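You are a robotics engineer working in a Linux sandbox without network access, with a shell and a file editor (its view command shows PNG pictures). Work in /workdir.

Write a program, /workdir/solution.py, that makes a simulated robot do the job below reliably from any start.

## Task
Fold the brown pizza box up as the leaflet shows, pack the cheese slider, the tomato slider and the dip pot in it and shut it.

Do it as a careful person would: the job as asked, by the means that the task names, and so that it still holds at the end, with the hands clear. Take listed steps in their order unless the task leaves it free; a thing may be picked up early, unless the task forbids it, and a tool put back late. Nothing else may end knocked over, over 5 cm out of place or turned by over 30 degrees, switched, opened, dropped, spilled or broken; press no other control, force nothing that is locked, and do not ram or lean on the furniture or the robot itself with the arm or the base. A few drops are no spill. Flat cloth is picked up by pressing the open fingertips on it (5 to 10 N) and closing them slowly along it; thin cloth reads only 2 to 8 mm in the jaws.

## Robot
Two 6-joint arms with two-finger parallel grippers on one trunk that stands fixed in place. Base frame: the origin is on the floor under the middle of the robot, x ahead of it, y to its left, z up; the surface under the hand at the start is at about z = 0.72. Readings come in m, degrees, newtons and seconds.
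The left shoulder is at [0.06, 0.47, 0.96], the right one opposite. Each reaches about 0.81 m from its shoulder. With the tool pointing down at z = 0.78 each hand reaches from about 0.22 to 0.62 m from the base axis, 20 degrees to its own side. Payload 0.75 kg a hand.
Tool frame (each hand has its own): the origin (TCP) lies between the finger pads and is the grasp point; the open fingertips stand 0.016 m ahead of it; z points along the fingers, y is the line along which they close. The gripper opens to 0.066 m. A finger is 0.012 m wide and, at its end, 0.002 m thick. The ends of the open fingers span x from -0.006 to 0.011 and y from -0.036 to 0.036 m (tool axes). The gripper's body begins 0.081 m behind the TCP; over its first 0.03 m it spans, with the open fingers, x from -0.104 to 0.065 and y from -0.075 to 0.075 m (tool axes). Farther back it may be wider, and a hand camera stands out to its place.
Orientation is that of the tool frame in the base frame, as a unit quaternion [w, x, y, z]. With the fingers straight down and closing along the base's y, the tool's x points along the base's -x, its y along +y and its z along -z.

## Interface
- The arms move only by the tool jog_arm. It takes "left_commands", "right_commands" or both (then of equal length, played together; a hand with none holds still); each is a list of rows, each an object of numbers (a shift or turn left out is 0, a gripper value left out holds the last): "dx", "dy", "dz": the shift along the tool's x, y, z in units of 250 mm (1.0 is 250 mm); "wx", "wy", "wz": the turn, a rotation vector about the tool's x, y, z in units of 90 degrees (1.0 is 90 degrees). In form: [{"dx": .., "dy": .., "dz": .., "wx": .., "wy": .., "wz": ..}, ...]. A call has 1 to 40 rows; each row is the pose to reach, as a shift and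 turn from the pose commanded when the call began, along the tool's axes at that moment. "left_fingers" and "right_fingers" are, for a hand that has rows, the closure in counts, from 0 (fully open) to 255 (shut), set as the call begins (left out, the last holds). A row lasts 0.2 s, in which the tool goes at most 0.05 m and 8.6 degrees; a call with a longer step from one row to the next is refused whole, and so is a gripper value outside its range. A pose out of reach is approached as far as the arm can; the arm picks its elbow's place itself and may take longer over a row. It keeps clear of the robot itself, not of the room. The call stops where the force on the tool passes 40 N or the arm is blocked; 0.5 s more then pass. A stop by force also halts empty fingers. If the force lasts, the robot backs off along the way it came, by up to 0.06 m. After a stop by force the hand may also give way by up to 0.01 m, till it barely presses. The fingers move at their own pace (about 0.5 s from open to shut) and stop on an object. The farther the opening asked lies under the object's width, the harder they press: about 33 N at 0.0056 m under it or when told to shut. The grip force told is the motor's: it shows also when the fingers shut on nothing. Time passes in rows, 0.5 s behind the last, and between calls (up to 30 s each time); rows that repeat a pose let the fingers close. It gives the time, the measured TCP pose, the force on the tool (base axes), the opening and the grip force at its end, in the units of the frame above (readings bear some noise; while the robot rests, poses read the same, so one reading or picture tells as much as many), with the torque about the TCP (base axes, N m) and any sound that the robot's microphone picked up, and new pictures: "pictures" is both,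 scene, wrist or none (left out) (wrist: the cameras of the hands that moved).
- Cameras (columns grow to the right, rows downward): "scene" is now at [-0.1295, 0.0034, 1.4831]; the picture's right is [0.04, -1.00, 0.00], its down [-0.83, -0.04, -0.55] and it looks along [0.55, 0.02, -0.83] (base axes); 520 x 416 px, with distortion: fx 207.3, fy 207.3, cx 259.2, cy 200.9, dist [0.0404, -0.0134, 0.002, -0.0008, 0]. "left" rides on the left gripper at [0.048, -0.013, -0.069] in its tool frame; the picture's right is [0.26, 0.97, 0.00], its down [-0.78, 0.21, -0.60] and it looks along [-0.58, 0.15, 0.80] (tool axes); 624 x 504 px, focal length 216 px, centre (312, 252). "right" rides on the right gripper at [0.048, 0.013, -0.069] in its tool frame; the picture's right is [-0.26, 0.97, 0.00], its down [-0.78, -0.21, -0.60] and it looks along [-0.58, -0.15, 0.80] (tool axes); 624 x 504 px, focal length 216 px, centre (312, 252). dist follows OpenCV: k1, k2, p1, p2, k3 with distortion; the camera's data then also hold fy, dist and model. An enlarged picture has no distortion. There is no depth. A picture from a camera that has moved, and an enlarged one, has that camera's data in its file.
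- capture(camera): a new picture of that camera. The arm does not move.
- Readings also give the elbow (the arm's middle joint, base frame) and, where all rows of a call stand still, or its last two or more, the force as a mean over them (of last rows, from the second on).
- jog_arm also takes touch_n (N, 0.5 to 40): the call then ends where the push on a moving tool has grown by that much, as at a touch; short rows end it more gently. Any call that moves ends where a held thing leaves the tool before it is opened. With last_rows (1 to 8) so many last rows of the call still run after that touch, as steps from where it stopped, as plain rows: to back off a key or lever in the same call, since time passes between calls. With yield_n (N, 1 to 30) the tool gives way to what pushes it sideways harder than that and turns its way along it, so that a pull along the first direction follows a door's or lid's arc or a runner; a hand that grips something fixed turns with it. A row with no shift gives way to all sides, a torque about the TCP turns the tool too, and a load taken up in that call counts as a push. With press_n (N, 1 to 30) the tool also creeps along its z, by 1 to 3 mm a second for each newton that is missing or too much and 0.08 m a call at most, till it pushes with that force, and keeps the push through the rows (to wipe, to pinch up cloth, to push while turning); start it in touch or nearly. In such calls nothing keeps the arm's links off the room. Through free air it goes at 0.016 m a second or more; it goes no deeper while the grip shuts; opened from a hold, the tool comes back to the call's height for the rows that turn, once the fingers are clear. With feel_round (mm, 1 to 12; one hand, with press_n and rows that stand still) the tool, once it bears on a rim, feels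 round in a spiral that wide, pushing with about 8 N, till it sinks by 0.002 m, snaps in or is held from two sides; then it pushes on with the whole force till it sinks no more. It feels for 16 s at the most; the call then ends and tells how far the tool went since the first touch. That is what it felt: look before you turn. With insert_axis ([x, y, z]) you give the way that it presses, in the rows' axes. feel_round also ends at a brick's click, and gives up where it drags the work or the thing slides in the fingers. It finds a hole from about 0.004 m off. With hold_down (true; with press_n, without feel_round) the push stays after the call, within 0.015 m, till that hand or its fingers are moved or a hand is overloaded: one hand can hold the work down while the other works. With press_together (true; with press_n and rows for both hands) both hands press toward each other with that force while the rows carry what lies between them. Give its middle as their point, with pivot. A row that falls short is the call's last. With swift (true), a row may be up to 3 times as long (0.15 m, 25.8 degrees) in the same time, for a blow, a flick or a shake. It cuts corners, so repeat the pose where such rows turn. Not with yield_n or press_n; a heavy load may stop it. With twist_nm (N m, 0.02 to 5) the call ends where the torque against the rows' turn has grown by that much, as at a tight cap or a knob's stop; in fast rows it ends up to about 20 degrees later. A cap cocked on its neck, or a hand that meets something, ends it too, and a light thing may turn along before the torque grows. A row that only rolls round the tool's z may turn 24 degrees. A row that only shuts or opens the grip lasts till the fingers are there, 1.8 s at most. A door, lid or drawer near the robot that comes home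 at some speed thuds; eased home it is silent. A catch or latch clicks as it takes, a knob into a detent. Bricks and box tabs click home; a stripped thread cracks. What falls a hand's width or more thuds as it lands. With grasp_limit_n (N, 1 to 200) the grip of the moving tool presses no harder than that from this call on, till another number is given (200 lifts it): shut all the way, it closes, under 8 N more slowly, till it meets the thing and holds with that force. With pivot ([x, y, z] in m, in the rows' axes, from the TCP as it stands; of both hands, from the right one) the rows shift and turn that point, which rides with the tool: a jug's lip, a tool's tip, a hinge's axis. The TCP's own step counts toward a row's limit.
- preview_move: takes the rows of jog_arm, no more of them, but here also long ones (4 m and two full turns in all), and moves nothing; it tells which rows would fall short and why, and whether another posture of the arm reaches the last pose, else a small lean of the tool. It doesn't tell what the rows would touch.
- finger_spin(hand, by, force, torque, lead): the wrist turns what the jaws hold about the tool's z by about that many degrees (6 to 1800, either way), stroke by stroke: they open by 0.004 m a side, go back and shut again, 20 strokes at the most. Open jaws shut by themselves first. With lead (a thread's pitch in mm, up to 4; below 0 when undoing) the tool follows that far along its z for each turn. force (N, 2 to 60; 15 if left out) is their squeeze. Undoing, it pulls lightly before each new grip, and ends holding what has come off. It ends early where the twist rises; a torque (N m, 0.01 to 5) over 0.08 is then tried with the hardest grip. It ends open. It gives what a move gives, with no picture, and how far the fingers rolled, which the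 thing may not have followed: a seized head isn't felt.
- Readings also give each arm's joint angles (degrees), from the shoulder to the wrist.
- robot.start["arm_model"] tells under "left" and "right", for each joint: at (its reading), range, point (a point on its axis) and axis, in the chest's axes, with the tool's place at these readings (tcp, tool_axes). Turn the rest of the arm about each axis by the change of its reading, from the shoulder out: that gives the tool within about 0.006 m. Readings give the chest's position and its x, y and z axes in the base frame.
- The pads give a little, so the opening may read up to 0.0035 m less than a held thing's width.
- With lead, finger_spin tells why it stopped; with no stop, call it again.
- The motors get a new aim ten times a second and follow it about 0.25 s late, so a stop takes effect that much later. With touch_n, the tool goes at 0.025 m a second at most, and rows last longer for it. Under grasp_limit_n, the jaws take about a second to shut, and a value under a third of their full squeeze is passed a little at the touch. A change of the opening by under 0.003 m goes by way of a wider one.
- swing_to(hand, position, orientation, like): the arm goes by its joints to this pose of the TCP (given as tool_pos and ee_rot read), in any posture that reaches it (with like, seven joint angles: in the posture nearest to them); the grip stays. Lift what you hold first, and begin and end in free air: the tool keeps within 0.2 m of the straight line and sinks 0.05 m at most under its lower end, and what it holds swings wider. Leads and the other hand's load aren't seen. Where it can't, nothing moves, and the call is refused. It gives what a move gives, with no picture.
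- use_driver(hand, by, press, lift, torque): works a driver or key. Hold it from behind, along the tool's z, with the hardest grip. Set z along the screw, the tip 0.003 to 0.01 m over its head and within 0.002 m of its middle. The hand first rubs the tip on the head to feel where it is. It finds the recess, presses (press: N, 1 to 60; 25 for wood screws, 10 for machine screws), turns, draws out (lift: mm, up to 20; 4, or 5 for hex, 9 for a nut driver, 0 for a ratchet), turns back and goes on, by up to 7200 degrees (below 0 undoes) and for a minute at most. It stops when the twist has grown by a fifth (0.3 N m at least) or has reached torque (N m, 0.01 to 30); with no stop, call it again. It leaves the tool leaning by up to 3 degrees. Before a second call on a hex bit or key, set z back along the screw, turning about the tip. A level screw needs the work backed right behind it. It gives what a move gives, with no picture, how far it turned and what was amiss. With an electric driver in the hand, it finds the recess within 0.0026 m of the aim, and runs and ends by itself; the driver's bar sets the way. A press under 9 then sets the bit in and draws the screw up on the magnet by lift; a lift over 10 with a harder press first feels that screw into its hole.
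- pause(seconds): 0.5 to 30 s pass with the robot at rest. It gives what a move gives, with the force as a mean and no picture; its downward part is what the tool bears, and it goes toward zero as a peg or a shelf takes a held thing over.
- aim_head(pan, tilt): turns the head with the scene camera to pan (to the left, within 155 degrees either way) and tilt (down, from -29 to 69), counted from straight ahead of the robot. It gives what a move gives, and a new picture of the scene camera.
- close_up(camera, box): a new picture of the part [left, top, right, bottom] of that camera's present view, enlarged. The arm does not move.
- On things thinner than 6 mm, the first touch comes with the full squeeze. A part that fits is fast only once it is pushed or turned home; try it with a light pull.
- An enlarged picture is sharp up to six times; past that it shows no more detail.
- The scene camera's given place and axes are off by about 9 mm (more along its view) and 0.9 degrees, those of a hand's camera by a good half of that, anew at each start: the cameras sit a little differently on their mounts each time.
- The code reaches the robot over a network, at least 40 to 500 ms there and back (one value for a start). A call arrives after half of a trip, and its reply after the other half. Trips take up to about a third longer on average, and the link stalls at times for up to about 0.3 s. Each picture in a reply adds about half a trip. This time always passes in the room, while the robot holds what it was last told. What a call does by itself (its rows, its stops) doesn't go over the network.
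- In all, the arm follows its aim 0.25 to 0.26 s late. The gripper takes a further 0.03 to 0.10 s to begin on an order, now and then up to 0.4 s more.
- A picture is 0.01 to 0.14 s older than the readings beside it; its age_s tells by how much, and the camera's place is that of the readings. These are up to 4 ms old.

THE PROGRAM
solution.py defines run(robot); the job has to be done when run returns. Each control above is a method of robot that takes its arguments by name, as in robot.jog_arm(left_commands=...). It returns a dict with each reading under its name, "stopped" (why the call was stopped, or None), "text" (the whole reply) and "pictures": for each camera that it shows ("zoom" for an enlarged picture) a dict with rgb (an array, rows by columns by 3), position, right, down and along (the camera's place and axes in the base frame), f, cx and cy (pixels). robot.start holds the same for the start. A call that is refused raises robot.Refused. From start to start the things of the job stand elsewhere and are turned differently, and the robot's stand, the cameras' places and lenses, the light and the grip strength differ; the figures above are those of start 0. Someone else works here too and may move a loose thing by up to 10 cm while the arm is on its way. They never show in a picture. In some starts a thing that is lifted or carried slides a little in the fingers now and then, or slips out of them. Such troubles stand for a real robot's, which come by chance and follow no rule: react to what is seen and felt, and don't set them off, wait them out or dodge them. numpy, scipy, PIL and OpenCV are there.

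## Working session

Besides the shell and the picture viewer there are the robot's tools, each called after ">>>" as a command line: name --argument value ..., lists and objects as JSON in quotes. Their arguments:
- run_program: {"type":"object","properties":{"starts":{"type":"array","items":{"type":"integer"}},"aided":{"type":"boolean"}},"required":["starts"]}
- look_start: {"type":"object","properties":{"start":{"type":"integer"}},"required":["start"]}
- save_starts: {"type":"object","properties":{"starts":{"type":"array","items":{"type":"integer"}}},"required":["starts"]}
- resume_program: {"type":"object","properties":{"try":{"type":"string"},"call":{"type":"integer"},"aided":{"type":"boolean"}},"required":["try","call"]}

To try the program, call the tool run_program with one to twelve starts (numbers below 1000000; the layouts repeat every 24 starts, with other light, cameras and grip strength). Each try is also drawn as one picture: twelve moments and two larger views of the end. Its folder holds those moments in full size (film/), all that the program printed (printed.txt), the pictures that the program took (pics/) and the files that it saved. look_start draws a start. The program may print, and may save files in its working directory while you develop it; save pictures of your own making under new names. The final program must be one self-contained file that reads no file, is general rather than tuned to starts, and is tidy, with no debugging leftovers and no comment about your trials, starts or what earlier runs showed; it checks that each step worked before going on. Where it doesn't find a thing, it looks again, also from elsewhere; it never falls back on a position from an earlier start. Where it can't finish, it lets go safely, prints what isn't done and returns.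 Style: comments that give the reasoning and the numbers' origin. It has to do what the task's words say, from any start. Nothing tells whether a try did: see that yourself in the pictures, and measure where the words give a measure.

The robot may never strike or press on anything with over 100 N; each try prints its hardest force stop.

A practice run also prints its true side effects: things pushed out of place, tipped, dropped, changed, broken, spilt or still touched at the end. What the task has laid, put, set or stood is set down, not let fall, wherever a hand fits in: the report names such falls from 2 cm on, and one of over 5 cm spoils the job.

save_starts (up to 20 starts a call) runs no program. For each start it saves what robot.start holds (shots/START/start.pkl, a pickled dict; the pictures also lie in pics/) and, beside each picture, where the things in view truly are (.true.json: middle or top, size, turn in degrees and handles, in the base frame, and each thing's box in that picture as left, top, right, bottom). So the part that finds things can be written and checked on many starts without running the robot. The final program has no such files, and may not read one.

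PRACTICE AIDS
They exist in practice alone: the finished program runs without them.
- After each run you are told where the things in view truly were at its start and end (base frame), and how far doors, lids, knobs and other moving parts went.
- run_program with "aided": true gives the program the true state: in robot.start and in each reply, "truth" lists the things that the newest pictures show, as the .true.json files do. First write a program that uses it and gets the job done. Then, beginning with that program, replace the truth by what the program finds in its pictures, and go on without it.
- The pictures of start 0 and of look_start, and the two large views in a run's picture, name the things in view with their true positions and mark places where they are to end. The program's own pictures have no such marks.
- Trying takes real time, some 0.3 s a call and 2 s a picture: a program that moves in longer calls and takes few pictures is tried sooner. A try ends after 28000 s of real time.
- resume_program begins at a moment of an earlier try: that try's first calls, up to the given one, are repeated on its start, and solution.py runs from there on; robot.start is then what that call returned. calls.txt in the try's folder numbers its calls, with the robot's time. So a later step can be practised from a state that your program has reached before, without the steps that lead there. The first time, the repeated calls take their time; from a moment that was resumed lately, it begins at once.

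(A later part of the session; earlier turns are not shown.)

```bash
cd /workdir; sed -n 250,540p src/e_vision.py
```

```text
    x, y = np.arange(0, 900, cell), np.arange(-700, 600, cell)
    points = np.stack(np.broadcast_arrays(x[:, None], y, TABLE + CARD), -1)
    warmth, grey = (sample(image, view.project(points)) for image in (view.warmth, view.grey))
    shown = view.shows(points, 2) & (grey > 60)
    warmth -= np.percentile(warmth[shown], 35)          # the bare table sets the light's colour
    vote = np.where((warmth > 0.05) & (warmth < 0.24), 1, -1).astype(np.float32) * shown
    best = 0, None
    for heading in range(0, 360, 3):
        shape = np.zeros((201, 201), np.uint8)
        for panel in PANELS.values():
            corners = np.array(panel.corners) @ rot(2, np.radians(heading))[:2, :2].T / cell + 100
            cv2.fillConvexPoly(shape, np.round(corners[:, ::-1]).astype(np.int32), 1)
        kernel = 2.0 * shape - cv2.dilate(shape, np.ones((11, 11)))     # card inside, none in a band around
        score = cv2.filter2D(vote, -1, kernel, borderType=cv2.BORDER_CONSTANT)
        i, j = np.unravel_index(score.argmax(), score.shape)
        if score[i, j] > best[0]:
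            best = score[i, j], (x[i], y[j], heading)
    return Box(best[1]) if best[0] * cell ** 2 > 40000 else None      # a third of the blank's area at least


def rectangle_marks(length, width):
    """Points along the sides of a rectangle about the origin, and the outward direction at each."""
    outward = np.repeat([(1.0, 0, 0), (0, 1, 0), (-1, 0, 0), (0, -1, 0)], 14, axis=0)
    along = np.cross(UP, outward) * np.tile(np.linspace(-0.93, 0.93, 14), 4)[:, None]
    return (outward + along) * [length / 2, width / 2, 0], outward


def find_leaflet(views, box):
    """The leaflet's stand: a white board of 420 x 328 mm that leans back at 54 degrees and faces the work."""
    points, outward = rectangle_marks(420, 328)
    lean, middle = rot(0, np.radians(54)), UP * (TABLE + 164 * sin(54))
    places = grid([450, 0, 0], 650, 20, 180, 5)
    toward = (box.place - places)[:, :2]
    places = places[(np.sum(unit(toward) * np.c_[sin(places[:, 2]), -cos(places[:, 2])], axis=1) > 0.75)
                    & (abs(norm(toward) - 400) < 200) & (places[:, 0] > 200)]
    for step, blot in ((16, 17), (7, 5), (3, 1)):       # at first the print is blotted out
        whites = [np.log(cv2.morphologyEx(view.rgb.min(-1), cv2.MORPH_CLOSE, np.ones((blot, blot))) + 20) / 0.2
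                  + np.where(view.grey > 70, 0, np.nan) for view in views]
        place, _ = best_match([(view, white, points @ lean.T + middle, outward @ lean.T * step)
                               for view, white in zip(views, whites)], places)
        places = grid(place, 2.5 * step, step / 2.5, step / 2, step / 10)
    R = rot(2, np.radians(place[2])) @ lean
    return Slab(rectangle(-210, 210, -200, 164), 60, R, place * [1, 1, 0] + middle - R[:, 2] * 60)


def find_tray(view, near):
    """The steel tray of 100 x 270 mm, by the fine lines of its rim."""
    points, outward = rectangle_marks(104, 274)
    xx, _, yy = view.structure
    mark = view, np.sqrt(xx + yy) / 0.08, points + UP * (TABLE + 7), outward * 5
    place, _ = best_match([mark], grid([*near[:2], 0], 90, 6, 90, 3))
    place, _ = best_match([mark], grid(place, 6, 2, 3, 1))
    return Slab(rectangle(-50, 50, -135, 135), 9, rot(2, np.radians(place[2])), np.r_[place[:2], TABLE])


def loose_hinges(panel):
    """The hinges that work on a panel may have bent, in the order to search them, and the angles to try."""
    if panel == 'front wall':       # unless it is tucked in, it springs back into these ranges
        return [{'front wall': range(0, 71, 5), 'wall top': range(0, 73, 6)}]
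    if panel == 'lid':
        return [{'back wall': range(35, 96, 6), 'lid': range(0, 95, 5)}, {'flap': range(40, 112, 4)}]
    ears = [name for name in PANELS if PANELS[name].parent == panel and 'ear' in name]
    return ([{panel: range(-20 if 'ear' in panel else 0, 112, 3)}] if panel else []) + [
        {ear: range(-21, 6, 3)} for ear in ears]


# How far off the calibration's unknowns may be: per arm six joints and the camera's turn and place, then
# the scene camera's turn and place.
ARM_DOUBT = np.r_[np.radians([1, 1, 1, 3, 2, 3]), np.radians([0.6] * 3), [5.0] * 3]
DOUBT = np.r_[ARM_DOUBT, ARM_DOUBT, np.radians([1.0] * 3), [9.0] * 3] / 2
# After it, a hand's camera is still a little off, in another way in each posture.
POSTURE_DOUBT = np.r_[np.tile(np.r_[np.zeros(6), np.radians([0.06] * 3), [0.25] * 3], 2), np.zeros(6)]
HINGES = [name for name in PANELS if name not in ('base', 'inner wall')]


class Watcher(Mover):
    """Adds the cameras: calibration, and following the box through its folds."""

    def __init__(self, robot):
        super().__init__(robot)
        self.errors = np.zeros(len(DOUBT))
        self.scene = None
        for arm in self.arms:
            (R, eye), (p, tool) = View(robot.start['pictures'][arm.name], arm, None).told, self.tool_reading(arm)
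            arm.mount = Rotation.from_matrix(tool.T @ R).as_matrix(), (eye - p) @ tool

    def arm_errors(self, arm, errors):
        return errors[:12] if arm is self.left else errors[12:24]

    def mount(self, arm, errors):
        e = self.arm_errors(arm, errors)
        return turn(e[6:9]) @ arm.mount[0], arm.mount[1] + e[9:]

    def camera(self, view, errors):
        if view.arm is None:
            return turn(errors[24:27]) @ view.told[0], view.told[1] + errors[27:]
        tip, R = view.arm.pose(view.read + self.arm_errors(view.arm, errors)[:6])
        mount_R, mount_p = self.mount(view.arm, errors)
        return R @ mount_R, tip + R @ (mount_p - TIP)

    def view(self, picture, arm=None):
        view = View(picture, arm, np.concatenate([a.balls(a.measured()) for a in self.arms]))
        view.R, view.eye = self.camera(view, self.errors)
        return view

    def hand_view(self, arm):
        return self.view(self.robot.capture(camera=arm.name)['pictures'][arm.name], arm)

    def zoom_view(self, around=None, size=290):
        """An enlarged scene picture of about 'size' mm to each side of a point, or of the box."""
        scene = self.scene
        if around is None:
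            points = rim_points(self.box)
            around = points[points[:, 0] > 200].mean(0)         # the robot's plate hides the rest
        middle, half = scene.project(around), size * scene.focal[0] / norm(around - scene.eye)
        limits = np.clip(np.r_[middle - [half, half * 0.8], middle + [half, half * 0.8]], 0,
                         np.tile(scene.grey.shape[::-1], 2))
        reply = self.robot.close_up(camera='scene', box=limits.astype(int).tolist())
        return self.view(reply['pictures']['zoom'])

    def fit(self, views, box, reaches, hinges=(), doubt=POSTURE_DOUBT):
        """Fit the box's place, the named hinges and the calibration, as far as it is in doubt, to the views' edges.

        Returns the box, the calibration and the share of the edges that lie within 2 pixels.
        """
        count = 3 + len(hinges)
        x = start = np.r_[box.place, [box.angles[name] for name in hinges], self.errors]
        hands = [[view for view in views if view.arm is arm] for arm in self.arms if doubt is DOUBT]
        hands = [(group[0], np.mean([view.grey for view in group], axis=0)) for group in hands if group]
        doubt = np.r_[20, 20, 3, [1.5] * len(hinges), doubt]
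        steps = np.diag(doubt)[doubt > 0]

        def unpack(x):
            return bent(box.moved(x[:3]), hinges, x[3:count]), x[count:]

        def misses(x):
            guess, errors = unpack(x)
            points = rim_points(guess)
            out = [np.sum((view.project(points[index], self.camera(view, errors)) - pixels) * normals, axis=1)
                   for view, (index, pixels, normals, _) in zip(views, rims)]
            out += [3 * np.sum((view.project(points, self.mount(view.arm, errors)) - pixels) * normals, axis=1)
                    for (view, _), (points, pixels, normals) in zip(hands, fingers)]
            return np.concatenate(out)

        for reach in reaches:
            guess, errors = unpack(x)
            for view in views:
                view.R, view.eye = self.camera(view, errors)
            rims = [view.match(guess, reach) for view in views]
            fingers = [match_fingers(view, grey, self.mount(view.arm, errors), reach) for view, grey in hands]
            miss = misses(x)
            slopes = np.array([misses(x + step * 1e-3) - miss for step in steps]).T / 1e-3
            for _ in range(5):      # Gauss-Newton with Cauchy weights, so that false edges count for little
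                weighted = slopes.T / (1 + (miss / max(0.7, reach / 5)) ** 2)
                x = x - np.linalg.solve(weighted @ slopes + np.eye(len(steps)),
                                        weighted @ miss + (x - start)[doubt > 0] / doubt[doubt > 0]) @ steps
                miss = misses(x)
        matched = sum(len(rim[0]) for rim in rims)
        return *unpack(x), np.sum(abs(miss[:matched]) < 2) / max(60, sum(rim[3] for rim in rims))

    def locate(self, views, box, panel, reach):
        """The box as the views show it, searched within 'reach' of this one, and the share of its edges found."""
        for view in views:
            view.R, view.eye = self.camera(view, self.errors)
        if reach > 30:
            box = slide_box(views, box, reach, 14, 35)
        box = self.fit(views, slide_box(views, box, 30, 6, 10), (10, 7))[0]
        for ranges in loose_hinges(panel):
            box = swing_hinges(views, box, ranges)
        # Small angles are hard to tell from none, so panels that nothing has touched are taken to lie flat.
        touched = {panel} | {name for name in PANELS if abs(box.angles[name]) > 8}
        hinges = [h for h in HINGES if touched & {h, PANELS[h].parent} and not (box.tucked and h in TUCKED)]
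        box, _, share = self.fit(views, box, (8, 5, 3), hinges)
        return box, share

    def lookout(self, arm, panel):
        """A pose from which the hand's camera sees the box, and the arm hides little from the scene camera."""
        n, some = 1200, np.arange(0, len(RIM_PANEL), 13)
        points = rim_points(self.box, some)
        weights = 1.0 + 6 * (np.array(list(PANELS))[RIM_PANEL[some]] == panel)
        z = unit(self.rng.uniform([-1, -1, -1.4], [1, 1, -0.9], (n, 3)))
        q = arm.solve(np.average(points, 0, weights) - z * self.rng.uniform(170, 290, (n, 1)),
                      frame(z, self.rng.normal(size=(n, 3))))
        q = q[joint_room(q) > 8]
        q = q[self.free_space(arm, q, arm.gap) > 40]
        if not len(q):
            raise Miss(f'the {arm.name} camera has no free view')
        tips, R = arm.pose(q)
        d = (points - (tips + R @ (arm.mount[1] - TIP))[:, None]) @ R @ arm.mount[0]
        # The fingers fill the lower part of the picture.
        seen = (abs(d[..., 0]) < 1.25 * d[..., 2]) & (abs(d[..., 1] + 0.63 * d[..., 2]) < 0.46 * d[..., 2])
        balls = arm.balls(q)
        score = (seen - 1.5 * hidden_by(balls, self.scene.eye, points)) @ weights / weights.sum()
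        for slab in self.things.values():
            score -= 0.3 * hidden_by(balls, self.scene.eye, slab.t[None])[:, 0] * (slab.t[2] < TABLE + 10)
        return arm.pose(q[(score - 0.08 * abs(q - arm.q).max(1)).argmax()])

    def look_around(self, panel=None):
        """Pictures of the box from both hands and from above."""
        for arm in self.arms:
            try:
                self.fly(arm, *self.lookout(arm, panel))
            except Miss as miss:
                print(f'Looking from where the hand is: {miss}')
        return [self.zoom_view(), *map(self.hand_view, self.arms)]

    def look(self, panel=None, before=None):
        """Find the box again after work on a panel: near where it should be, else anywhere within reach of that."""
        guesses = [self.box] + [before] * (before not in (None, self.box))
        guesses += [Box(box.place, 'lid' if box.ground == 'base' else 'base', box.angles)
                    for box in guesses if panel == 'back wall']
        for least in (0.55, 0.5, 0.4):
            views = self.look_around(panel)
            found = [self.locate(views, box, panel, 30) for box in guesses[:4 if panel == 'back wall' else 1]]
            if max(share for _, share in found) < 0.62:
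                found += [self.locate(views, box, panel, 210) for box in guesses]
            box, share = max(found, key=lambda pair: pair[1])
            if share > least:
                self.box = box
                return
        raise GiveUp('the box is not to be made out in the pictures')

    def check_place(self):
        """Someone may have moved the box since the last look."""
        moved = slide_box([self.zoom_view()], self.box, 110, 10, 0)
        if norm(moved.place - self.box.place) > 15:
            raise Miss('the box has been moved')

    def viewpoints(self, arm, count):
        """Poses with unlike wrist angles from which the hand's camera has the blank in the middle of its picture."""
        n = 3000
        tips = self.box.at(30, 0, 0) + self.rng.uniform([-120, -200, 110], [200, 260, 180], (n, 3))
        R = tilted(unit((arm.shoulder - self.box.at(0, 0)) * [1, 1, 0]), self.rng.uniform(-12, 48, n),
                   self.rng.uniform(-35, 35, n), self.rng.uniform(-180, 180, n))
        q = arm.solve(tips, R)
        eye, look = tips + R @ (arm.mount[1] - TIP), R @ unit([-0.25, 0, 0.95])
        centred = eye + look * ((TABLE - eye[:, 2]) / look[:, 2])[:, None]
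        q = q[(joint_room(q) > 5) & (look[:, 2] < -0.6) & (abs(q[:, 5]) < 2.3)
              & (norm(centred - self.box.at(45, 0)) < 75)]
        q = q[self.free_space(arm, q, FULL_GAP) > 45]
        if len(q) < count:
            raise Miss(f'the {arm.name} camera cannot get a look at the blank')
        chosen = [abs(q - arm.q).max(1).argmin()]
        while len(chosen) < count:
            chosen.append(norm((q[:, None] - q[chosen]) * [2, 1, 1, 1, 1, 0.5]).min(1).argmax())
        q = q[chosen][np.argsort(q[chosen, 5])]
        return zip(*arm.pose(q if abs(q[0, 5] - arm.q[5]) < abs(q[-1, 5] - arm.q[5]) else q[::-1]))

    def calibrate(self):
        """The readings are degrees off, the work needs millimetres: use the blank as a calibration target."""
        views = []
        for arm in self.arms:
            for tip, R in self.viewpoints(arm, 6):
                try:
                    self.fly(arm, tip, R)
                except Miss as miss:
                    print(f'Looking from where the hand is: {miss}')
                self.move(arm, rest=1)
                views.append(self.hand_view(arm))
            self.park(arm)
        views.append(self.zoom_view())
        box, errors, share = self.fit(views, self.box, (40, 28, 18, 10, 5, 3, 3), doubt=DOUBT)
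        if share < 0.6:
            raise Miss('the pictures of the blank do not agree')
        self.box, self.errors, self.things['leaflet'] = box, errors, find_leaflet(views[::2], box)
        self.scene.R, self.scene.eye = self.camera(self.scene, errors)
        for arm in self.arms:
            arm.offsets = self.arm_errors(arm, errors)[:6]
            self.settle(arm)

    def find_bearings(self):
        """Find the blank and calibrate on it. If that fails, look again with the hands out of the way."""
        self.scene = self.view(self.robot.start['pictures']['scene'])
        for _ in range(4):
            self.box = find_blank(self.scene)
            try:
                if self.box is None:
                    raise Miss('the blank is not in view')
                self.things['leaflet'] = find_leaflet([self.scene], self.box)
                return self.calibrate()
            except Miss as miss:
                print(f'Looking again: {miss}')
            for arm in self.arms:
                self.park(arm)
            self.scene = self.view(self.robot.capture(camera='scene')['pictures']['scene'])
        raise GiveUp('could not find the flat box')
```

```bash
cd /workdir; for s in 91; do echo == $s; awk '/STEP raise the front/{f=1} f' runs/057_start$s/log.txt | cut -c1-190 | head -110; done
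```

```text
== 91
246 STEP raise the front wall
246 hold 31 right
251    r tip [2 -97 30] err [-1 2 -2] ff [0 0 0] F [-1 -0 3] gap 2.1 grip 14.0
252    r tip [-19 -109 31] err [2 -1 -1] ff [0 0 0] F [3 0 1] gap 2.3 grip 14.6
259    L [0.72] [320 -199 49] b  | err [-0.7  0.4  0.2] 
259 hold 31 right
264    r tip [-8 -99 32] err [-1 -0 -0] ff [0 0 0] F [1 -1 4] gap 2.1 grip 14.7
265    r tip [-9 -99 34] err [1 -1 2] ff [0 0 0] F [1 -1 2] gap 2.3 grip 14.7
272    L [0.81] [319 -200 49] b S-=85 | err [-1.8 -0.1  0.1] 
272 team apart 37: l 5 at [193 82] z [-24 -29] | r 26 at [-18 82] z [-1 63]
276    r tip [-21 82 2] err [-2 -0 -2] ff [0 0 -24] F [-7 -1 29] gap 0.0 grip 23.6
279    l tip [188 92 2] err [1 1 -1] ff [-12 -0 -5] F [18 -1 6] gap 42.2 grip 7.4
280    l tip [103 115 39] err [-73 28 3] ff [-11 0 -5] F [-0 2 1] gap 39.9 grip 0.0
280 miss Trouble on the way to raise the front wall: the edge slipped off the finger
286    L [0.76] [320 -199 50] b IW=22 WT=7 | err [-1.   0.1  0.2] top-3
286 team apart 50: l 6 at [193 82] z [-19 -29] | r 22 at [-58 62] z [-16 56]
290    r tip [-63 62 2] err [-5 -0 -3] ff [0 0 -24] F [-6 -2 27] gap 0.0 grip 23.1
294    l tip [61 82 80] err [-10 -0 7] ff [-3 -0 0] F [5 4 4] gap 40.1 grip 0.6
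302    L [0.77] [320 -198 50] b FE+=90 FE-=91 FW=51 WT=10 | err [-1.5 -1.5  0. ] FW-4
302 STATE 302 t=713
302 STEP fold the inner wall down until both tabs click
302 team apart 36: l 23 at [177 50] z [-6 -37] | r 30 at [-45 -20] z [-4 7]
306    r tip [-47 -21 2] err [-2 -1 -1] ff [0 0 -24] F [-4 1 23] gap 0.0 grip 23.4
311    l tip [99 50 79] err [1 0 1] ff [0 0 -1] F [2 5 3] gap 56.1 grip 0.1
312    l tip [86 50 68] err [1 0 -0] ff [0 0 -2] F [4 7 4] gap 56.1 grip 0.6
313    l tip [81 50 59] err [1 0 0] ff [0 0 -3] F [4 7 6] gap 56.1 grip 0.2
314    l tip [76 50 51] err [1 -0 -0] ff [0 0 -3] F [3 8 6] gap 49.1 grip 0.1
315    l tip [79 50 51] err [-1 -0 -2] ff [0 0 -5] F [-0 -3 6] gap 39.5 grip 4.1
316 | stopped in row 2 (left hand): the held thing left the tool; the commanded pose is now the measured one
317 | stopped in row 1 (left hand): the held thing left the tool; the commanded pose is now the measured one
318    l tip [89 50 53] err [5 -0 -1] ff [0 0 -7] F [-1 -5 3] gap 28.3 grip 1.7
319    l tip [90 50 49] err [6 0 -1] ff [0 0 -10] F [0 2 8] gap 27.7 grip 2.0
320    l tip [88 51 43] err [4 1 0] ff [0 0 -10] F [0 1 7] gap 27.5 grip 1.6
321    l tip [83 54 35] err [-0 4 -2] ff [0 0 -8] F [1 4 6] gap 25.2 grip 1.4
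322    l tip [82 52 29] err [-0 2 1] ff [0 0 -5] F [2 6 6] gap 25.0 grip 1.0
323    l tip [81 49 21] err [0 -1 5] ff [0 0 -2] F [4 7 6] gap 25.8 grip 1.1
324    l tip [80 49 13] err [-1 -1 4] ff [0 0 -3] F [3 6 5] gap 28.3 grip 1.4
325    l tip [89 49 12] err [7 -1 -0] ff [0 0 3] F [-5 -10 -8] gap 8.4 grip 33.6
326    l tip [80 49 21] err [-1 -1 9] ff [0 0 3] F [-2 -2 -2] gap 30.7 grip 1.6
332    L [0.77] [320 -198 50] b IW=73 S+=88 S-=88 WT=26 | err [-1.6 -1.8  0.1] FW-5 top+3
332 team apart 30: l 22 at [117 50] z [-7 -34] | r 30 at [-60 -0] z [-9 13]
336    r tip [-62 0 2] err [-2 0 -1] ff [0 0 -24] F [-0 -1 23] gap 0.0 grip 23.7
341    l tip [99 53 76] err [1 3 -2] ff [0 0 -1] F [2 6 2] gap 56.3 grip 0.2
342    l tip [91 50 69] err [5 -0 0] ff [0 0 -2] F [5 10 5] gap 56.3 grip 0.1
343    l tip [85 46 71] err [5 -4 13] ff [0 0 -3] F [8 17 18] gap 55.9 grip 0.0
344    l tip [84 42 71] err [9 -8 20] ff [0 0 -3] F [10 17 22] gap 48.3 grip 0.0
345    l tip [85 42 70] err [5 -8 18] ff [0 0 -5] F [3 3 17] gap 37.4 grip 0.0
346    l tip [87 42 68] err [3 -8 13] ff [0 0 -7] F [-0 -7 10] gap 27.5 grip 0.1
347    l tip [89 42 66] err [5 -8 17] ff [0 0 -10] F [3 3 19] gap 25.2 grip 0.0
348    l tip [88 41 65] err [4 -9 22] ff [0 0 -10] F [5 10 26] gap 25.2 grip 0.0
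349    l tip [88 41 64] err [4 -9 27] ff [0 0 -8] F [8 14 28] gap 23.7 grip 0.0
350 | stopped in row 3 (left hand): the force on the tool passed its limit at 40 N (the readings are from after the stop); the commanded pose is now the measured one
350 miss Trouble on the way to fold the inner wall down until both tabs click: stopped in row 3 (left hand): the force on the tool passed its limit at 40 N (the readings are from after the s
356    L [0.77] [319 -197 50] b  | err [-0.8 -0.4 -0. ] 
356 team apart 40: l 23 at [115 50] z [-7 -34] | r 24 at [-60 -0] z [-7 26]
360    r tip [-63 -1 3] err [-3 -1 -1] ff [0 0 -24] F [-3 1 24] gap 0.0 grip 24.1
365    l tip [99 49 77] err [1 -1 -2] ff [0 0 -1] F [1 6 0] gap 56.5 grip 0.0
366    l tip [92 49 68] err [7 -1 -0] ff [0 0 -2] F [5 9 4] gap 56.7 grip 0.0
367    l tip [91 45 69] err [11 -5 11] ff [0 0 -3] F [9 17 16] gap 56.3 grip 0.0
368    l tip [88 40 70] err [14 -10 19] ff [0 0 -3] F [11 19 23] gap 48.7 grip 0.1
369    l tip [90 40 69] err [11 -10 17] ff [0 0 -5] F [4 1 15] gap 38.0 grip 0.0
370    l tip [98 40 65] err [14 -10 11] ff [0 0 -7] F [2 -4 9] gap 27.5 grip 0.1
371    l tip [104 40 60] err [20 -10 11] ff [0 0 -10] F [8 7 20] gap 26.2 grip 0.0
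372    l tip [99 51 33] err [15 1 -11] ff [0 0 -10] F [2 3 4] gap 25.8 grip 0.1
373    l tip [94 53 28] err [10 3 -9] ff [0 0 -8] F [4 4 4] gap 24.6 grip 0.1
374    l tip [87 50 25] err [5 0 -3] ff [0 0 -5] F [4 6 3] gap 24.8 grip 0.0
375    l tip [82 47 19] err [1 -3 2] ff [0 0 -2] F [3 8 4] gap 27.7 grip 0.0
376    l tip [80 46 13] err [1 -4 4] ff [0 0 -3] F [4 6 6] gap 30.7 grip 0.0
377    l tip [78 46 20] err [-2 -4 8] ff [0 0 3] F [-2 -4 -1] gap 0.0 grip 25.9
378    l tip [76 46 22] err [-4 -4 10] ff [0 0 3] F [-1 -1 0] gap 30.9 grip 0.1
384    L [0.67] [319 -198 50] b FE+=93 FE-=93 FW=18 IW=78 | err [-1.9 -1.3  0.4] FW-8 FE+-4
384 team apart 30: l 22 at [167 50] z [-7 -34] | r 30 at [-45 -20] z [1 -5]
388    r tip [-47 -19 2] err [-2 1 -1] ff [0 0 -24] F [-2 -1 19] gap 0.0 grip 23.3
393    l tip [101 50 75] err [3 -0 -3] ff [0 0 -1] F [4 6 2] gap 56.1 grip 0.1
394    l tip [90 49 64] err [4 -1 -4] ff [0 0 -2] F [3 7 2] gap 56.1 grip 0.1
395    l tip [84 49 55] err [4 -1 -3] ff [0 0 -3] F [1 4 4] gap 56.1 grip 0.0
396    l tip [81 48 47] err [6 -2 -5] ff [0 0 -3] F [2 6 4] gap 48.9 grip 0.0
397    l tip [85 50 44] err [6 0 -8] ff [0 0 -5] F [-2 -4 2] gap 38.6 grip 0.1
398    l tip [89 53 41] err [5 3 -14] ff [0 0 -7] F [-3 -8 -1] gap 27.5 grip 0.0
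399    l tip [91 55 35] err [7 5 -15] ff [0 0 -10] F [2 3 4] gap 27.5 grip 0.1
400    l tip [91 55 29] err [7 5 -14] ff [0 0 -10] F [2 5 4] gap 25.4 grip 0.2
401    l tip [90 55 24] err [6 5 -13] ff [0 0 -8] F [2 5 3] gap 25.4 grip 0.1
402    l tip [86 53 21] err [4 3 -7] ff [0 0 -5] F [4 8 2] gap 25.6 grip 0.1
403    l tip [82 49 15] err [2 -1 -1] ff [0 0 -2] F [4 7 3] gap 27.5 grip 0.0
404    l tip [79 48 10] err [0 -2 1] ff [0 0 -3] F [4 8 5] gap 29.8 grip 0.1
405    l tip [88 46 9] err [7 -4 -3] ff [0 0 3] F [-1 -7 -0] gap 2.1 grip 33.0
406    l tip [80 44 20] err [-2 -6 8] ff [0 0 3] F [-2 -1 -3] gap 30.2 grip 0.1
412    L [0.77] [319 -198 50] b FW=16 | err [-1.2  0.4 -0. ] 
412 team apart 35: l 24 at [159 50] z [-6 -37] | r 31 at [-45 -0] z [3 10]
416    r tip [-47 -1 2] err [-2 -1 -1] ff [0 0 -24] F [-2 -0 20] gap 0.0 grip 23.9
421    l tip [96 53 77] err [-2 3 -2] ff [0 0 -1] F [1 6 1] gap 56.3 grip 0.0
422    l tip [87 52 67] err [2 2 -2] ff [0 0 -2] F [2 7 3] gap 56.3 grip 0.2
423    l tip [81 52 57] err [2 2 -1] ff [0 0 -3] F [2 6 3] gap 56.3 grip 0.0
424    l tip [78 51 50] err [3 1 -2] ff [0 0 -3] F [3 4 2] gap 49.1 grip 0.2
425    l tip [82 52 49] err [3 2 -4] ff [0 0 -5] F [-0 -2 2] gap 38.0 grip 0.1
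426    l tip [86 57 44] err [2 7 -10] ff [0 0 -7] F [-1 -3 -2] gap 27.9 grip 0.1
427    l tip [87 58 38] err [3 8 -11] ff [0 0 -10] F [1 3 3] gap 26.7 grip 0.1
428    l tip [87 60 31] err [3 10 -12] ff [0 0 -10] F [2 5 3] gap 25.2 grip 0.1
429    l tip [86 59 26] err [2 9 -11] ff [0 0 -8] F [2 5 2] gap 25.2 grip 0.2
430    l tip [82 56 23] err [-0 6 -5] ff [0 0 -5] F [4 7 4] gap 25.4 grip 0.0
431    l tip [78 53 17] err [-2 3 1] ff [0 0 -2] F [4 7 3] gap 27.3 grip 0.1
432    l tip [77 52 10] err [-2 2 1] ff [0 0 -3] F [4 7 5] gap 29.4 grip 0.2
433    l tip [86 50 9] err [5 0 -3] ff [0 0 3] F [-2 -6 -3] gap 2.1 grip 32.7
434    l tip [78 48 23] err [-3 -2 11] ff [0 0 3] F [-3 -5 -2] gap 30.0 grip 0.0
440    L [0.82] [319 -198 50] b  | err [-1.5 -0.6  0. ] FW-5
440 team apart 34: l 24 at [160 50] z [-7 -31] | r 30 at [-60 -20] z [-4 -11]
444    r tip [-58 -22 3] err [2 -2 -1] ff [0 0 -24] F [0 -1 21] gap 0.0 grip 23.0
449    l tip [97 53 79] err [-1 3 0] ff [0 0 -1] F [1 7 0] gap 56.1 grip 0.1
450    l tip [87 51 67] err [2 1 -1] ff [0 0 -2] F [2 6 2] gap 56.3 grip 0.0
451    l tip [82 51 57] err [2 1 -2] ff [0 0 -3] F [2 6 3] gap 56.3 grip 0.1
```

```bash
cd /workdir; for s in 85; do echo == $s; awk '/STEP fold the inner/{f=1} f' runs/057_start$s/log.txt | cut -c1-170 | head -36; done;  for s in 89; do echo == $s; awk '/STEP raise the front/{f=1} f' runs/057_start$s/log.txt | grep -v "^[0-9]* |" | cut -c1-170 | head -70; done
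```

```text
== 85
256 STEP fold the inner wall down until both tabs click
256 team apart 49: l 25 at [186 50] z [-7 -34] | r 28 at [-30 -40] z [7 7]
260    r tip [-30 -38 5] err [-0 2 1] ff [0 0 -24] F [-3 -0 20] gap 0.0 grip 17.8
265    l tip [103 50 76] err [5 -0 -3] ff [0 0 -1] F [3 5 2] gap 55.8 grip 0.0
266    l tip [93 50 68] err [7 -0 -0] ff [0 0 -2] F [5 7 5] gap 55.9 grip 0.0
267    l tip [86 50 57] err [6 -0 -1] ff [0 0 -3] F [3 7 6] gap 55.9 grip 0.0
268    l tip [80 49 50] err [6 -1 -1] ff [0 0 -3] F [3 5 5] gap 48.9 grip 0.0
269    l tip [78 49 52] err [-1 -1 -1] ff [0 0 -5] F [0 -1 6] gap 39.9 grip 2.1
270    l tip [85 49 52] err [1 -1 -2] ff [0 0 -7] F [-1 -9 2] gap 29.0 grip 2.1
271    l tip [84 50 49] err [-0 -0 -1] ff [0 0 -10] F [1 -1 9] gap 28.3 grip 3.9
272    l tip [84 50 44] err [0 -0 1] ff [0 0 -10] F [2 3 12] gap 26.6 grip 2.7
273    l tip [83 49 44] err [-1 -1 7] ff [0 0 -8] F [2 5 13] gap 26.0 grip 5.2
274 | stopped in row 3 (left hand): the held thing left the tool; the commanded pose is now the measured one
275    l tip [81 51 27] err [-2 1 -2] ff [0 0 -5] F [0 -1 1] gap 26.0 grip 3.2
276    l tip [79 49 22] err [-1 -1 6] ff [0 0 -2] F [2 8 4] gap 28.1 grip 1.7
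277    l tip [78 51 15] err [-1 1 6] ff [0 0 -3] F [1 6 5] gap 31.0 grip 1.3
278    l tip [81 50 14] err [1 0 2] ff [0 0 3] F [-3 -7 -7] gap 22.3 grip 21.7
279    l tip [83 50 15] err [-2 0 3] ff [3 0 3] F [-8 -4 -5] gap 19.6 grip 20.5
280    l tip [88 49 15] err [2 -1 3] ff [5 -0 3] F [-9 -6 -4] gap 12.9 grip 22.0
281    l tip [97 45 15] err [7 -5 3] ff [7 -0 3] F [-13 -9 -7] gap 9.2 grip 24.0
282    l tip [109 43 16] err [20 -7 4] ff [7 -0 3] F [-8 -3 -6] gap 31.6 grip 4.0
288    L [0.87] [323 -165 44] b FW=90 IW=109 S+=91 S-=90 WT=70 | err [ 1.2 -1.   0. ] 
288 hold 31 right
293    r tip [88 -1 34] err [0 -3 2] ff [0 0 0] F [-1 -0 4] gap 9.2 grip 13.6
294    r tip [74 7 34] err [0 -4 2] ff [0 0 0] F [3 -1 6] gap 8.5 grip 12.5
301    L BAD [0.58, 0.58, 0.58] [312 -173 48] b FW=52 IW=63 S-=88 WT=54 | err [22.1 19.5  0. ] FW+38 S+-5 S-+3 top+31
301 hold 31 right
306    r tip [88 -9 33] err [0 -2 1] ff [0 0 0] F [-0 -1 4] gap 0.0 grip 9.0
306 miss Trouble on the way to slide the box: the jaws shut on nothing
318    L BAD [0.54, 0.54, 0.52, 0.52] [303 -183 47] b FE+=93 FE-=93 FW=32 | err [28.  25.4  0.1] FW+58 S+-4 FE+-4 S-+3 FE--4 top+30
318 hold 32 right
323    r tip [90 -1 34] err [2 -1 1] ff [0 0 0] F [2 -0 2] gap 0.8 grip 0.1
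324    r tip [69 1 39] err [5 -4 7] ff [0 0 0] F [2 -1 5] gap 0.3 grip 0.0
336    L BAD [0.51, 0.51, 0.51, 0.56, 0.45, 0.45] [304 -185 47] b S-=85 | err [-0.7 -4.4 -0.3] FW+60 S+-4 FE+-4 FE--4 BE-+3 top+30
336 hold 31 right
339 miss Trouble on the way to slide the box: the box has been moved
== 89
281 STEP raise the front wall
281 hold 31 right
286    r tip [9 -99 31] err [-1 -0 -1] ff [0 0 0] F [-0 -1 4] gap 2.0 grip 17.9
287    r tip [-14 -106 32] err [-1 -1 -1] ff [0 0 0] F [1 0 1] gap 2.0 grip 17.3
294    L [0.77] [318 -209 53] b  | err [-1.4  0.6 -0.1] 
294 team apart 32: l 14 at [193 82] z [-21 -30] | r 26 at [-58 62] z [-32 45]
298    r tip [-61 63 5] err [-3 1 0] ff [0 0 -24] F [-4 0 27] gap 0.0 grip 25.1
301    l tip [186 94 5] err [-1 3 2] ff [-12 -0 -5] F [19 9 8] gap 42.1 grip 7.0
302 miss Trouble on the way to raise the front wall: stopped in row 3 (right hand): the force on the tool passed its limit at 42 N (the readings are from after the stop);
308    L [0.82] [318 -209 53] b  | err [-2.1 -0.7  0.1] top+5
308 team apart 30: l 14 at [193 82] z [-21 -30] | r 28 at [-59 62] z [-27 36]
312    r tip [-60 63 4] err [-1 1 0] ff [0 0 -24] F [-6 -0 28] gap 0.0 grip 0.0
315    l tip [187 93 4] err [1 2 1] ff [-13 -0 -5] F [21 10 8] gap 42.5 grip 7.7
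316 miss Trouble on the way to raise the front wall: stopped in row 10 (left hand): the arm was blocked (hand on something outside); the commanded pose is now the measure
322    L [0.82] [318 -210 53] b  | err [-1.8 -0.2 -0.1] top+3
322 team apart 28: l 15 at [194 82] z [-25 -29] | r 28 at [-59 62] z [-32 41]
326    r tip [-60 61 4] err [-2 -1 0] ff [0 0 -24] F [-3 -2 29] gap 0.0 grip 0.1
329    l tip [186 93 4] err [-0 2 1] ff [-12 -0 -5] F [19 6 8] gap 42.1 grip 7.3
330 miss Trouble on the way to raise the front wall: stopped in row 13 (right hand): the force on the tool passed its limit at 41 N (the readings are from after the stop)
336    L [0.82] [317 -210 53] b  | err [-1.6 -0.3 -0.2] top+3
336 team apart 43: l 15 at [193 82] z [-18 -30] | r 28 at [-39 62] z [-7 53]
340    r tip [-41 61 4] err [-3 -1 -0] ff [0 0 -24] F [-6 -2 33] gap 0.0 grip 0.1
344    l tip [58 92 73] err [-13 10 -0] ff [-3 -0 0] F [4 7 1] gap 40.2 grip 0.0
352    L [0.78] [318 -212 52] b FE+=90 | err [-2.1 -0.5 -0. ] top+3
352 team apart 34: l 16 at [193 82] z [-18 -30] | r 26 at [-59 62] z [-32 50]
356    r tip [-61 61 5] err [-3 -1 0] ff [0 0 -24] F [-6 1 28] gap 0.0 grip 0.1
359    l tip [187 92 4] err [0 1 2] ff [-13 -0 -5] F [18 8 9] gap 42.1 grip 7.7
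360 miss Trouble on the way to raise the front wall: stopped in row 19 (left hand): the arm was blocked (hand on something outside); the commanded pose is now the measure
366    L [0.81] [318 -212 52] b  | err [-1.9 -0.3 -0. ] top+3
366 team apart 41: l 15 at [193 82] z [-19 -30] | r 24 at [-19 82] z [16 63]
370    r tip [-22 82 6] err [-3 0 0] ff [0 0 -24] F [-9 -2 37] gap 0.0 grip 0.0
373 miss Trouble on the way to raise the front wall: stopped in row 9 (right hand): the force on the tool passed its limit at 43 N (the readings are from after the stop);
379    L [0.84] [318 -212 52] b  | err [-2.2 -0.4 -0. ] top+4
379 team apart 34: l 15 at [193 82] z [-20 -30] | r 28 at [-18 62] z [10 38]
383    r tip [-21 63 4] err [-3 1 -0] ff [0 0 -24] F [-5 0 32] gap 0.0 grip 0.0
387    l tip [54 94 73] err [-17 12 -1] ff [-3 -0 0] F [4 8 1] gap 40.2 grip 0.2
395    L [0.83] [319 -210 52] b  | err [-2.  -0.2 -0.1] top+4
395 team apart 33: l 14 at [193 82] z [-20 -30] | r 27 at [-38 62] z [-26 51]
399    r tip [-41 62 5] err [-2 0 0] ff [0 0 -24] F [-5 -1 31] gap 0.0 grip 0.1
403    l tip [50 91 73] err [-21 9 -1] ff [-3 0 0] F [5 7 0] gap 40.2 grip 0.0
411    L [0.81] [319 -209 52] b  | err [-1.5 -0.2  0. ] top+4
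411 team apart 32: l 14 at [193 82] z [-21 -30] | r 27 at [-38 82] z [-8 61]
415    r tip [-39 83 5] err [-1 1 -0] ff [0 0 -24] F [-4 -0 35] gap 0.0 grip 0.1
419    l tip [53 93 71] err [-18 11 -3] ff [-3 0 0] F [4 7 1] gap 40.2 grip 0.0
427    L [0.82] [320 -214 49] b FW=6 IW=13 WT=39 | err [-2.  -0.9  0.1] 
427 st recent call last):
  File "solution.py", line 2231, in run
    try: test(d)
         ~~~~^^^
  File "solution.py", line 2243, in test
    d.fold_front()
    ~~~~~~~~~~~~^^
  File "solution.py", line 1781, in fold_front
    self.insist('raise the front wall', lambda: self.box.angles['front wall'] > 42, self.raise_strip,
    ~~~~~~~~~~~^^^^^^^^^^^^^^^^^^^^^^^^^^^^^^^^^^^^^^^^^^^^^^^^^^^^^^^^^^^^^^^^^^^^^^^^^^^^^^^^^^^^^^
                'front wall', 9, place, 9)
                ^^^^^^^^^^^^^^^^^^^^^^^^^^
  File "solution.py", line 2175, in insist
    def insist(s,what,*a,**k): s.say('STEP',what); super().insist(what,*a,**k); s.saves=getattr(s,'saves',0)+1; s.save('%d'%s.robot.n)
                                                   ~~~~~~~~~~~~~~^^^^^^^^^^^^^
  File "solution.py", line 1251, in insist
    raise GiveUp(f'could not {what}')
<run_path>.GiveUp: could not raise the front wall

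427 END t=954 cpu 73
```

```bash
cd /workdir; for s in 72 73 75 79 80 98 107 116 118 85; do echo == $s; awk '/STEP raise the front/{f=1} /STEP fold the inner/{f=0} f' runs/057_start$s/log.txt | grep -E "l tip|team|miss| L " | cut -c1-150 | grep -v "gap 2\.[0-9]" ; done
```

```text
== 72
252    L [0.65] [315 -172 48] b  | err [-0.4 -1.   0.4] 
252 team apart 42: l 22 at [194 82] z [-28 -31] | r 27 at [-58 62] z [-23 50]
259    l tip [184 93 1] err [-3 2 -3] ff [-12 0 -5] F [15 0 4] gap 42.3 grip 6.7
260    l tip [112 112 30] err [-65 25 -6] ff [-11 0 -5] F [-1 -2 -4] gap 40.0 grip 0.1
260 miss Trouble on the way to raise the front wall: the edge slipped off the finger
266    L [0.73] [316 -170 48] b FW=4 IW=3 WT=5 | err [0.5 0.3 0.4] 
266 team apart 39: l 24 at [194 82] z [-25 -30] | r 26 at [-39 62] z [4 22]
274    l tip [66 83 77] err [-5 1 3] ff [-3 0 0] F [6 6 2] gap 40.3 grip 1.1
282    L [0.79] [316 -169 48] b FE+=90 FE-=91 FW=51 IW=5 S+=87 WT=8 | err [ 0.  -1.8  0.3] FE+-4
== 73
241    L [0.71] [315 -178 48] b  | err [ 1.1 -0.7  0.1] 
241 team apart 32: l 10 at [194 82] z [-26 -29] | r 25 at [-58 62] z [-23 36]
248    l tip [184 91 4] err [-3 -0 -0] ff [-12 0 -5] F [17 7 5] gap 42.2 grip 7.0
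249    l tip [138 99 38] err [-39 12 2] ff [-11 -0 -5] F [7 -1 2] gap 40.9 grip 3.3
250    l tip [67 83 79] err [-4 1 4] ff [-3 -0 0] F [5 4 2] gap 40.3 grip 0.9
258    L [0.82] [316 -176 49] b FE+=90 FE-=90 FW=51 IW=18 WT=14 | err [-1.4 -1.1  0.2] top-3
== 75
267    L [0.76] [317 -175 47] b  | err [ 0.4 -0.   0.3] 
267 team apart 30: l 22 at [194 82] z [-28 -29] | r 28 at [-39 62] z [-5 25]
274    l tip [185 90 5] err [-2 -1 1] ff [-12 0 -5] F [18 7 7] gap 42.2 grip 7.1
275 miss Trouble on the way to raise the front wall: stopped in row 21 (left hand): the arm was blocked (hand on something outside); the commanded pos
281    L [0.8] [317 -175 47] b  | err [-0.4 -0.4  0.4] top+3
281 team apart 36: l 25 at [194 82] z [-26 -28] | r 28 at [-58 62] z [-24 43]
288    l tip [186 94 5] err [-1 3 1] ff [-12 -0 -5] F [17 5 8] gap 42.2 grip 6.6
289    l tip [105 115 31] err [-71 29 -6] ff [-11 0 -5] F [-0 -3 -3] gap 39.9 grip 0.2
289 miss Trouble on the way to raise the front wall: the edge slipped off the finger
295    L [0.74] [319 -173 48] b IW=5 WT=8 | err [-0.8  0.1  0.3] 
295 team apart 40: l 24 at [194 82] z [-26 -31] | r 28 at [-19 62] z [6 43]
303    l tip [68 84 75] err [-3 2 1] ff [-3 0 0] F [6 6 3] gap 40.5 grip 1.1
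311    L [0.78] [319 -173 48] b FE+=93 FE-=93 FW=51 IW=8 WT=11 | err [-1.3 -1.9  0.3] 
== 79
225    L [0.8] [312 -203 49] b  | err [-0.1  0.5  0.2] 
225 team apart 32: l 19 at [194 82] z [-27 -33] | r 28 at [-59 62] z [-18 26]
232    l tip [183 92 4] err [-3 1 1] ff [-12 -0 -5] F [15 -2 9] gap 42.9 grip 6.5
233 miss Trouble on the way to raise the front wall: stopped in row 26 (right hand): the force on the tool passed its limit at 40 N (the readings are 
239    L [0.81] [314 -200 49] b IW=4 WT=5 | err [0.8 0.9 0. ] 
239 team apart 32: l 22 at [193 82] z [-24 -29] | r 28 at [-39 62] z [-14 40]
247    l tip [66 83 76] err [-5 1 1] ff [-3 0 0] F [6 7 2] gap 40.6 grip 1.1
255    L [0.77] [315 -200 49] b FE+=91 FE-=91 FW=51 IW=8 WT=14 | err [-0.3 -1.   0.1] FW-3 S-+3
== 80
227    L [0.68] [316 -175 46] b  | err [-1.  -0.1  0.4] 
227 team apart 36: l 21 at [193 82] z [-25 -32] | r 28 at [-38 62] z [9 33]
234    l tip [189 93 3] err [3 2 1] ff [-12 0 -5] F [19 6 8] gap 42.5 grip 8.0
235 miss Trouble on the way to raise the front wall: stopped in row 17 (left hand): the arm was blocked (hand on something outside); the commanded pos
241    L [0.73] [316 -173 47] b  | err [-2.3 -0.7  0.5] 
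241 team apart 30: l 22 at [193 82] z [-24 -31] | r 25 at [-19 82] z [-1 56]
249    l tip [69 82 77] err [-2 -0 3] ff [-3 -0 0] F [5 5 3] gap 40.3 grip 1.5
257    L [0.74] [317 -173 46] b FE+=92 FE-=91 FW=51 IW=7 WT=14 | err [-1.1 -0.6  0.1] 
== 98
242    L [0.74] [315 -176 47] b  | err [0.7 0.6 0.4] 
242 team apart 34: l 24 at [194 82] z [-27 -31] | r 26 at [-39 62] z [-22 52]
249    l tip [184 91 4] err [-2 0 1] ff [-12 0 -5] F [17 3 10] gap 41.8 grip 6.8
250    l tip [135 99 38] err [-42 12 2] ff [-11 -0 -5] F [6 -2 0] gap 40.9 grip 2.9
251    l tip [67 84 75] err [-4 2 -0] ff [-3 0 0] F [5 6 2] gap 40.3 grip 1.2
259    L [0.76] [315 -174 48] b FE+=91 FE-=92 FW=51 IW=13 WT=14 | err [-1.6 -1.8  0.4] FW-3 BE-+4
== 107
284    L [0.66] [313 -176 46] b  | err [ 1.  0. -0.] 
284 team apart 39: l 22 at [194 82] z [-27 -28] | r 25 at [-18 82] z [12 61]
291    l tip [185 91 5] err [-2 0 1] ff [-12 0 -5] F [17 10 8] gap 42.2 grip 6.9
292    l tip [131 101 34] err [-46 14 -3] ff [-11 0 -5] F [5 -5 -2] gap 40.7 grip 2.0
293    l tip [129 102 34] err [-47 15 -5] ff [-11 0 -5] F [4 -6 -2] gap 40.7 grip 2.2
294    l tip [129 102 36] err [-48 16 -6] ff [-11 0 -5] F [4 -5 -3] gap 40.7 grip 2.0
295    l tip [54 90 76] err [-18 8 1] ff [-3 -0 0] F [3 6 0] gap 39.9 grip 0.1
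303    L [0.73] [316 -178 45] b FW=5 IW=6 S+=89 WT=10 | err [ 1.9 -0.4  0.1] 
303 team apart 29: l 21 at [194 82] z [-28 -30] | r 28 at [-58 62] z [-15 34]
311    l tip [68 84 75] err [-4 2 -0] ff [-3 0 0] F [6 7 2] gap 40.3 grip 1.1
319    L [0.7] [316 -177 45] b FE+=92 FE-=92 FW=51 WT=12 | err [ 0.5 -1.9  0.1] BE-+3
== 116
258    L [0.69] [315 -180 46] b  | err [0.5 0.6 0.6] S++3
258 team apart 45: l 21 at [194 82] z [-27 -31] | r 26 at [-18 62] z [-5 59]
265    l tip [185 90 4] err [-1 -1 1] ff [-12 0 -5] F [15 0 6] gap 42.2 grip 5.8
266    l tip [139 99 36] err [-37 12 0] ff [-11 0 -5] F [9 -1 1] gap 41.1 grip 3.8
267    l tip [68 86 75] err [-3 4 -0] ff [-3 -0 0] F [6 7 2] gap 40.5 grip 1.5
275    L [0.83] [317 -182 45] b FE+=94 FE-=93 FW=51 IW=16 WT=12 | err [-1.3 -2.5  0.5] FE+-4
== 118
270    L [0.71] [315 -225 53] b  | err [ 0.5 -0.1 -0.1] 
270 team apart 37: l 10 at [194 82] z [-26 -30] | r 27 at [-38 62] z [-6 47]
277    l tip [185 89 6] err [-2 -2 2] ff [-13 -0 -5] F [17 6 8] gap 42.7 grip 6.6
278    l tip [107 124 36] err [-69 37 -0] ff [-11 -0 -5] F [1 2 -0] gap 40.0 grip 0.0
278 miss Trouble on the way to raise the front wall: the edge slipped off the finger
284    L [0.77] [316 -223 53] b IW=5 WT=6 | err [ 0.2 -0.3  0. ] 
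284 team apart 27: l 10 at [194 82] z [-28 -29] | r 29 at [-38 62] z [4 30]
292    l tip [70 83 75] err [-2 1 0] ff [-3 -0 0] F [7 7 3] gap 40.5 grip 1.6
300    L [0.73] [317 -223 53] b FE+=91 FE-=91 FW=51 IW=8 WT=10 | err [-0.5 -0.7  0.1] 
== 85
226    L [0.71] [314 -173 47] b  | err [1.1 0.6 0.3] 
226 team apart 36: l 22 at [193 82] z [-25 -32] | r 27 at [-38 62] z [9 33]
233    l tip [184 91 1] err [-2 0 -1] ff [-13 0 -5] F [15 -0 5] gap 43.0 grip 7.0
234    l tip [104 113 33] err [-72 27 -3] ff [-11 -0 -5] F [-1 -2 -1] gap 40.0 grip 0.0
234 miss Trouble on the way to raise the front wall: the edge slipped off the finger
240    L [0.76] [316 -170 47] b IW=7 WT=9 | err [0.4 0.2 0.3] 
240 team apart 33: l 24 at [193 82] z [-24 -30] | r 25 at [-38 62] z [-1 24]
248    l tip [64 83 80] err [-7 1 5] ff [-3 0 0] F [4 4 2] gap 40.4 grip 0.8
256    L [0.84] [316 -170 47] b FE+=90 FE-=90 FW=51 IW=9 WT=12 | err [-0.4 -1.2  0.2] 
```

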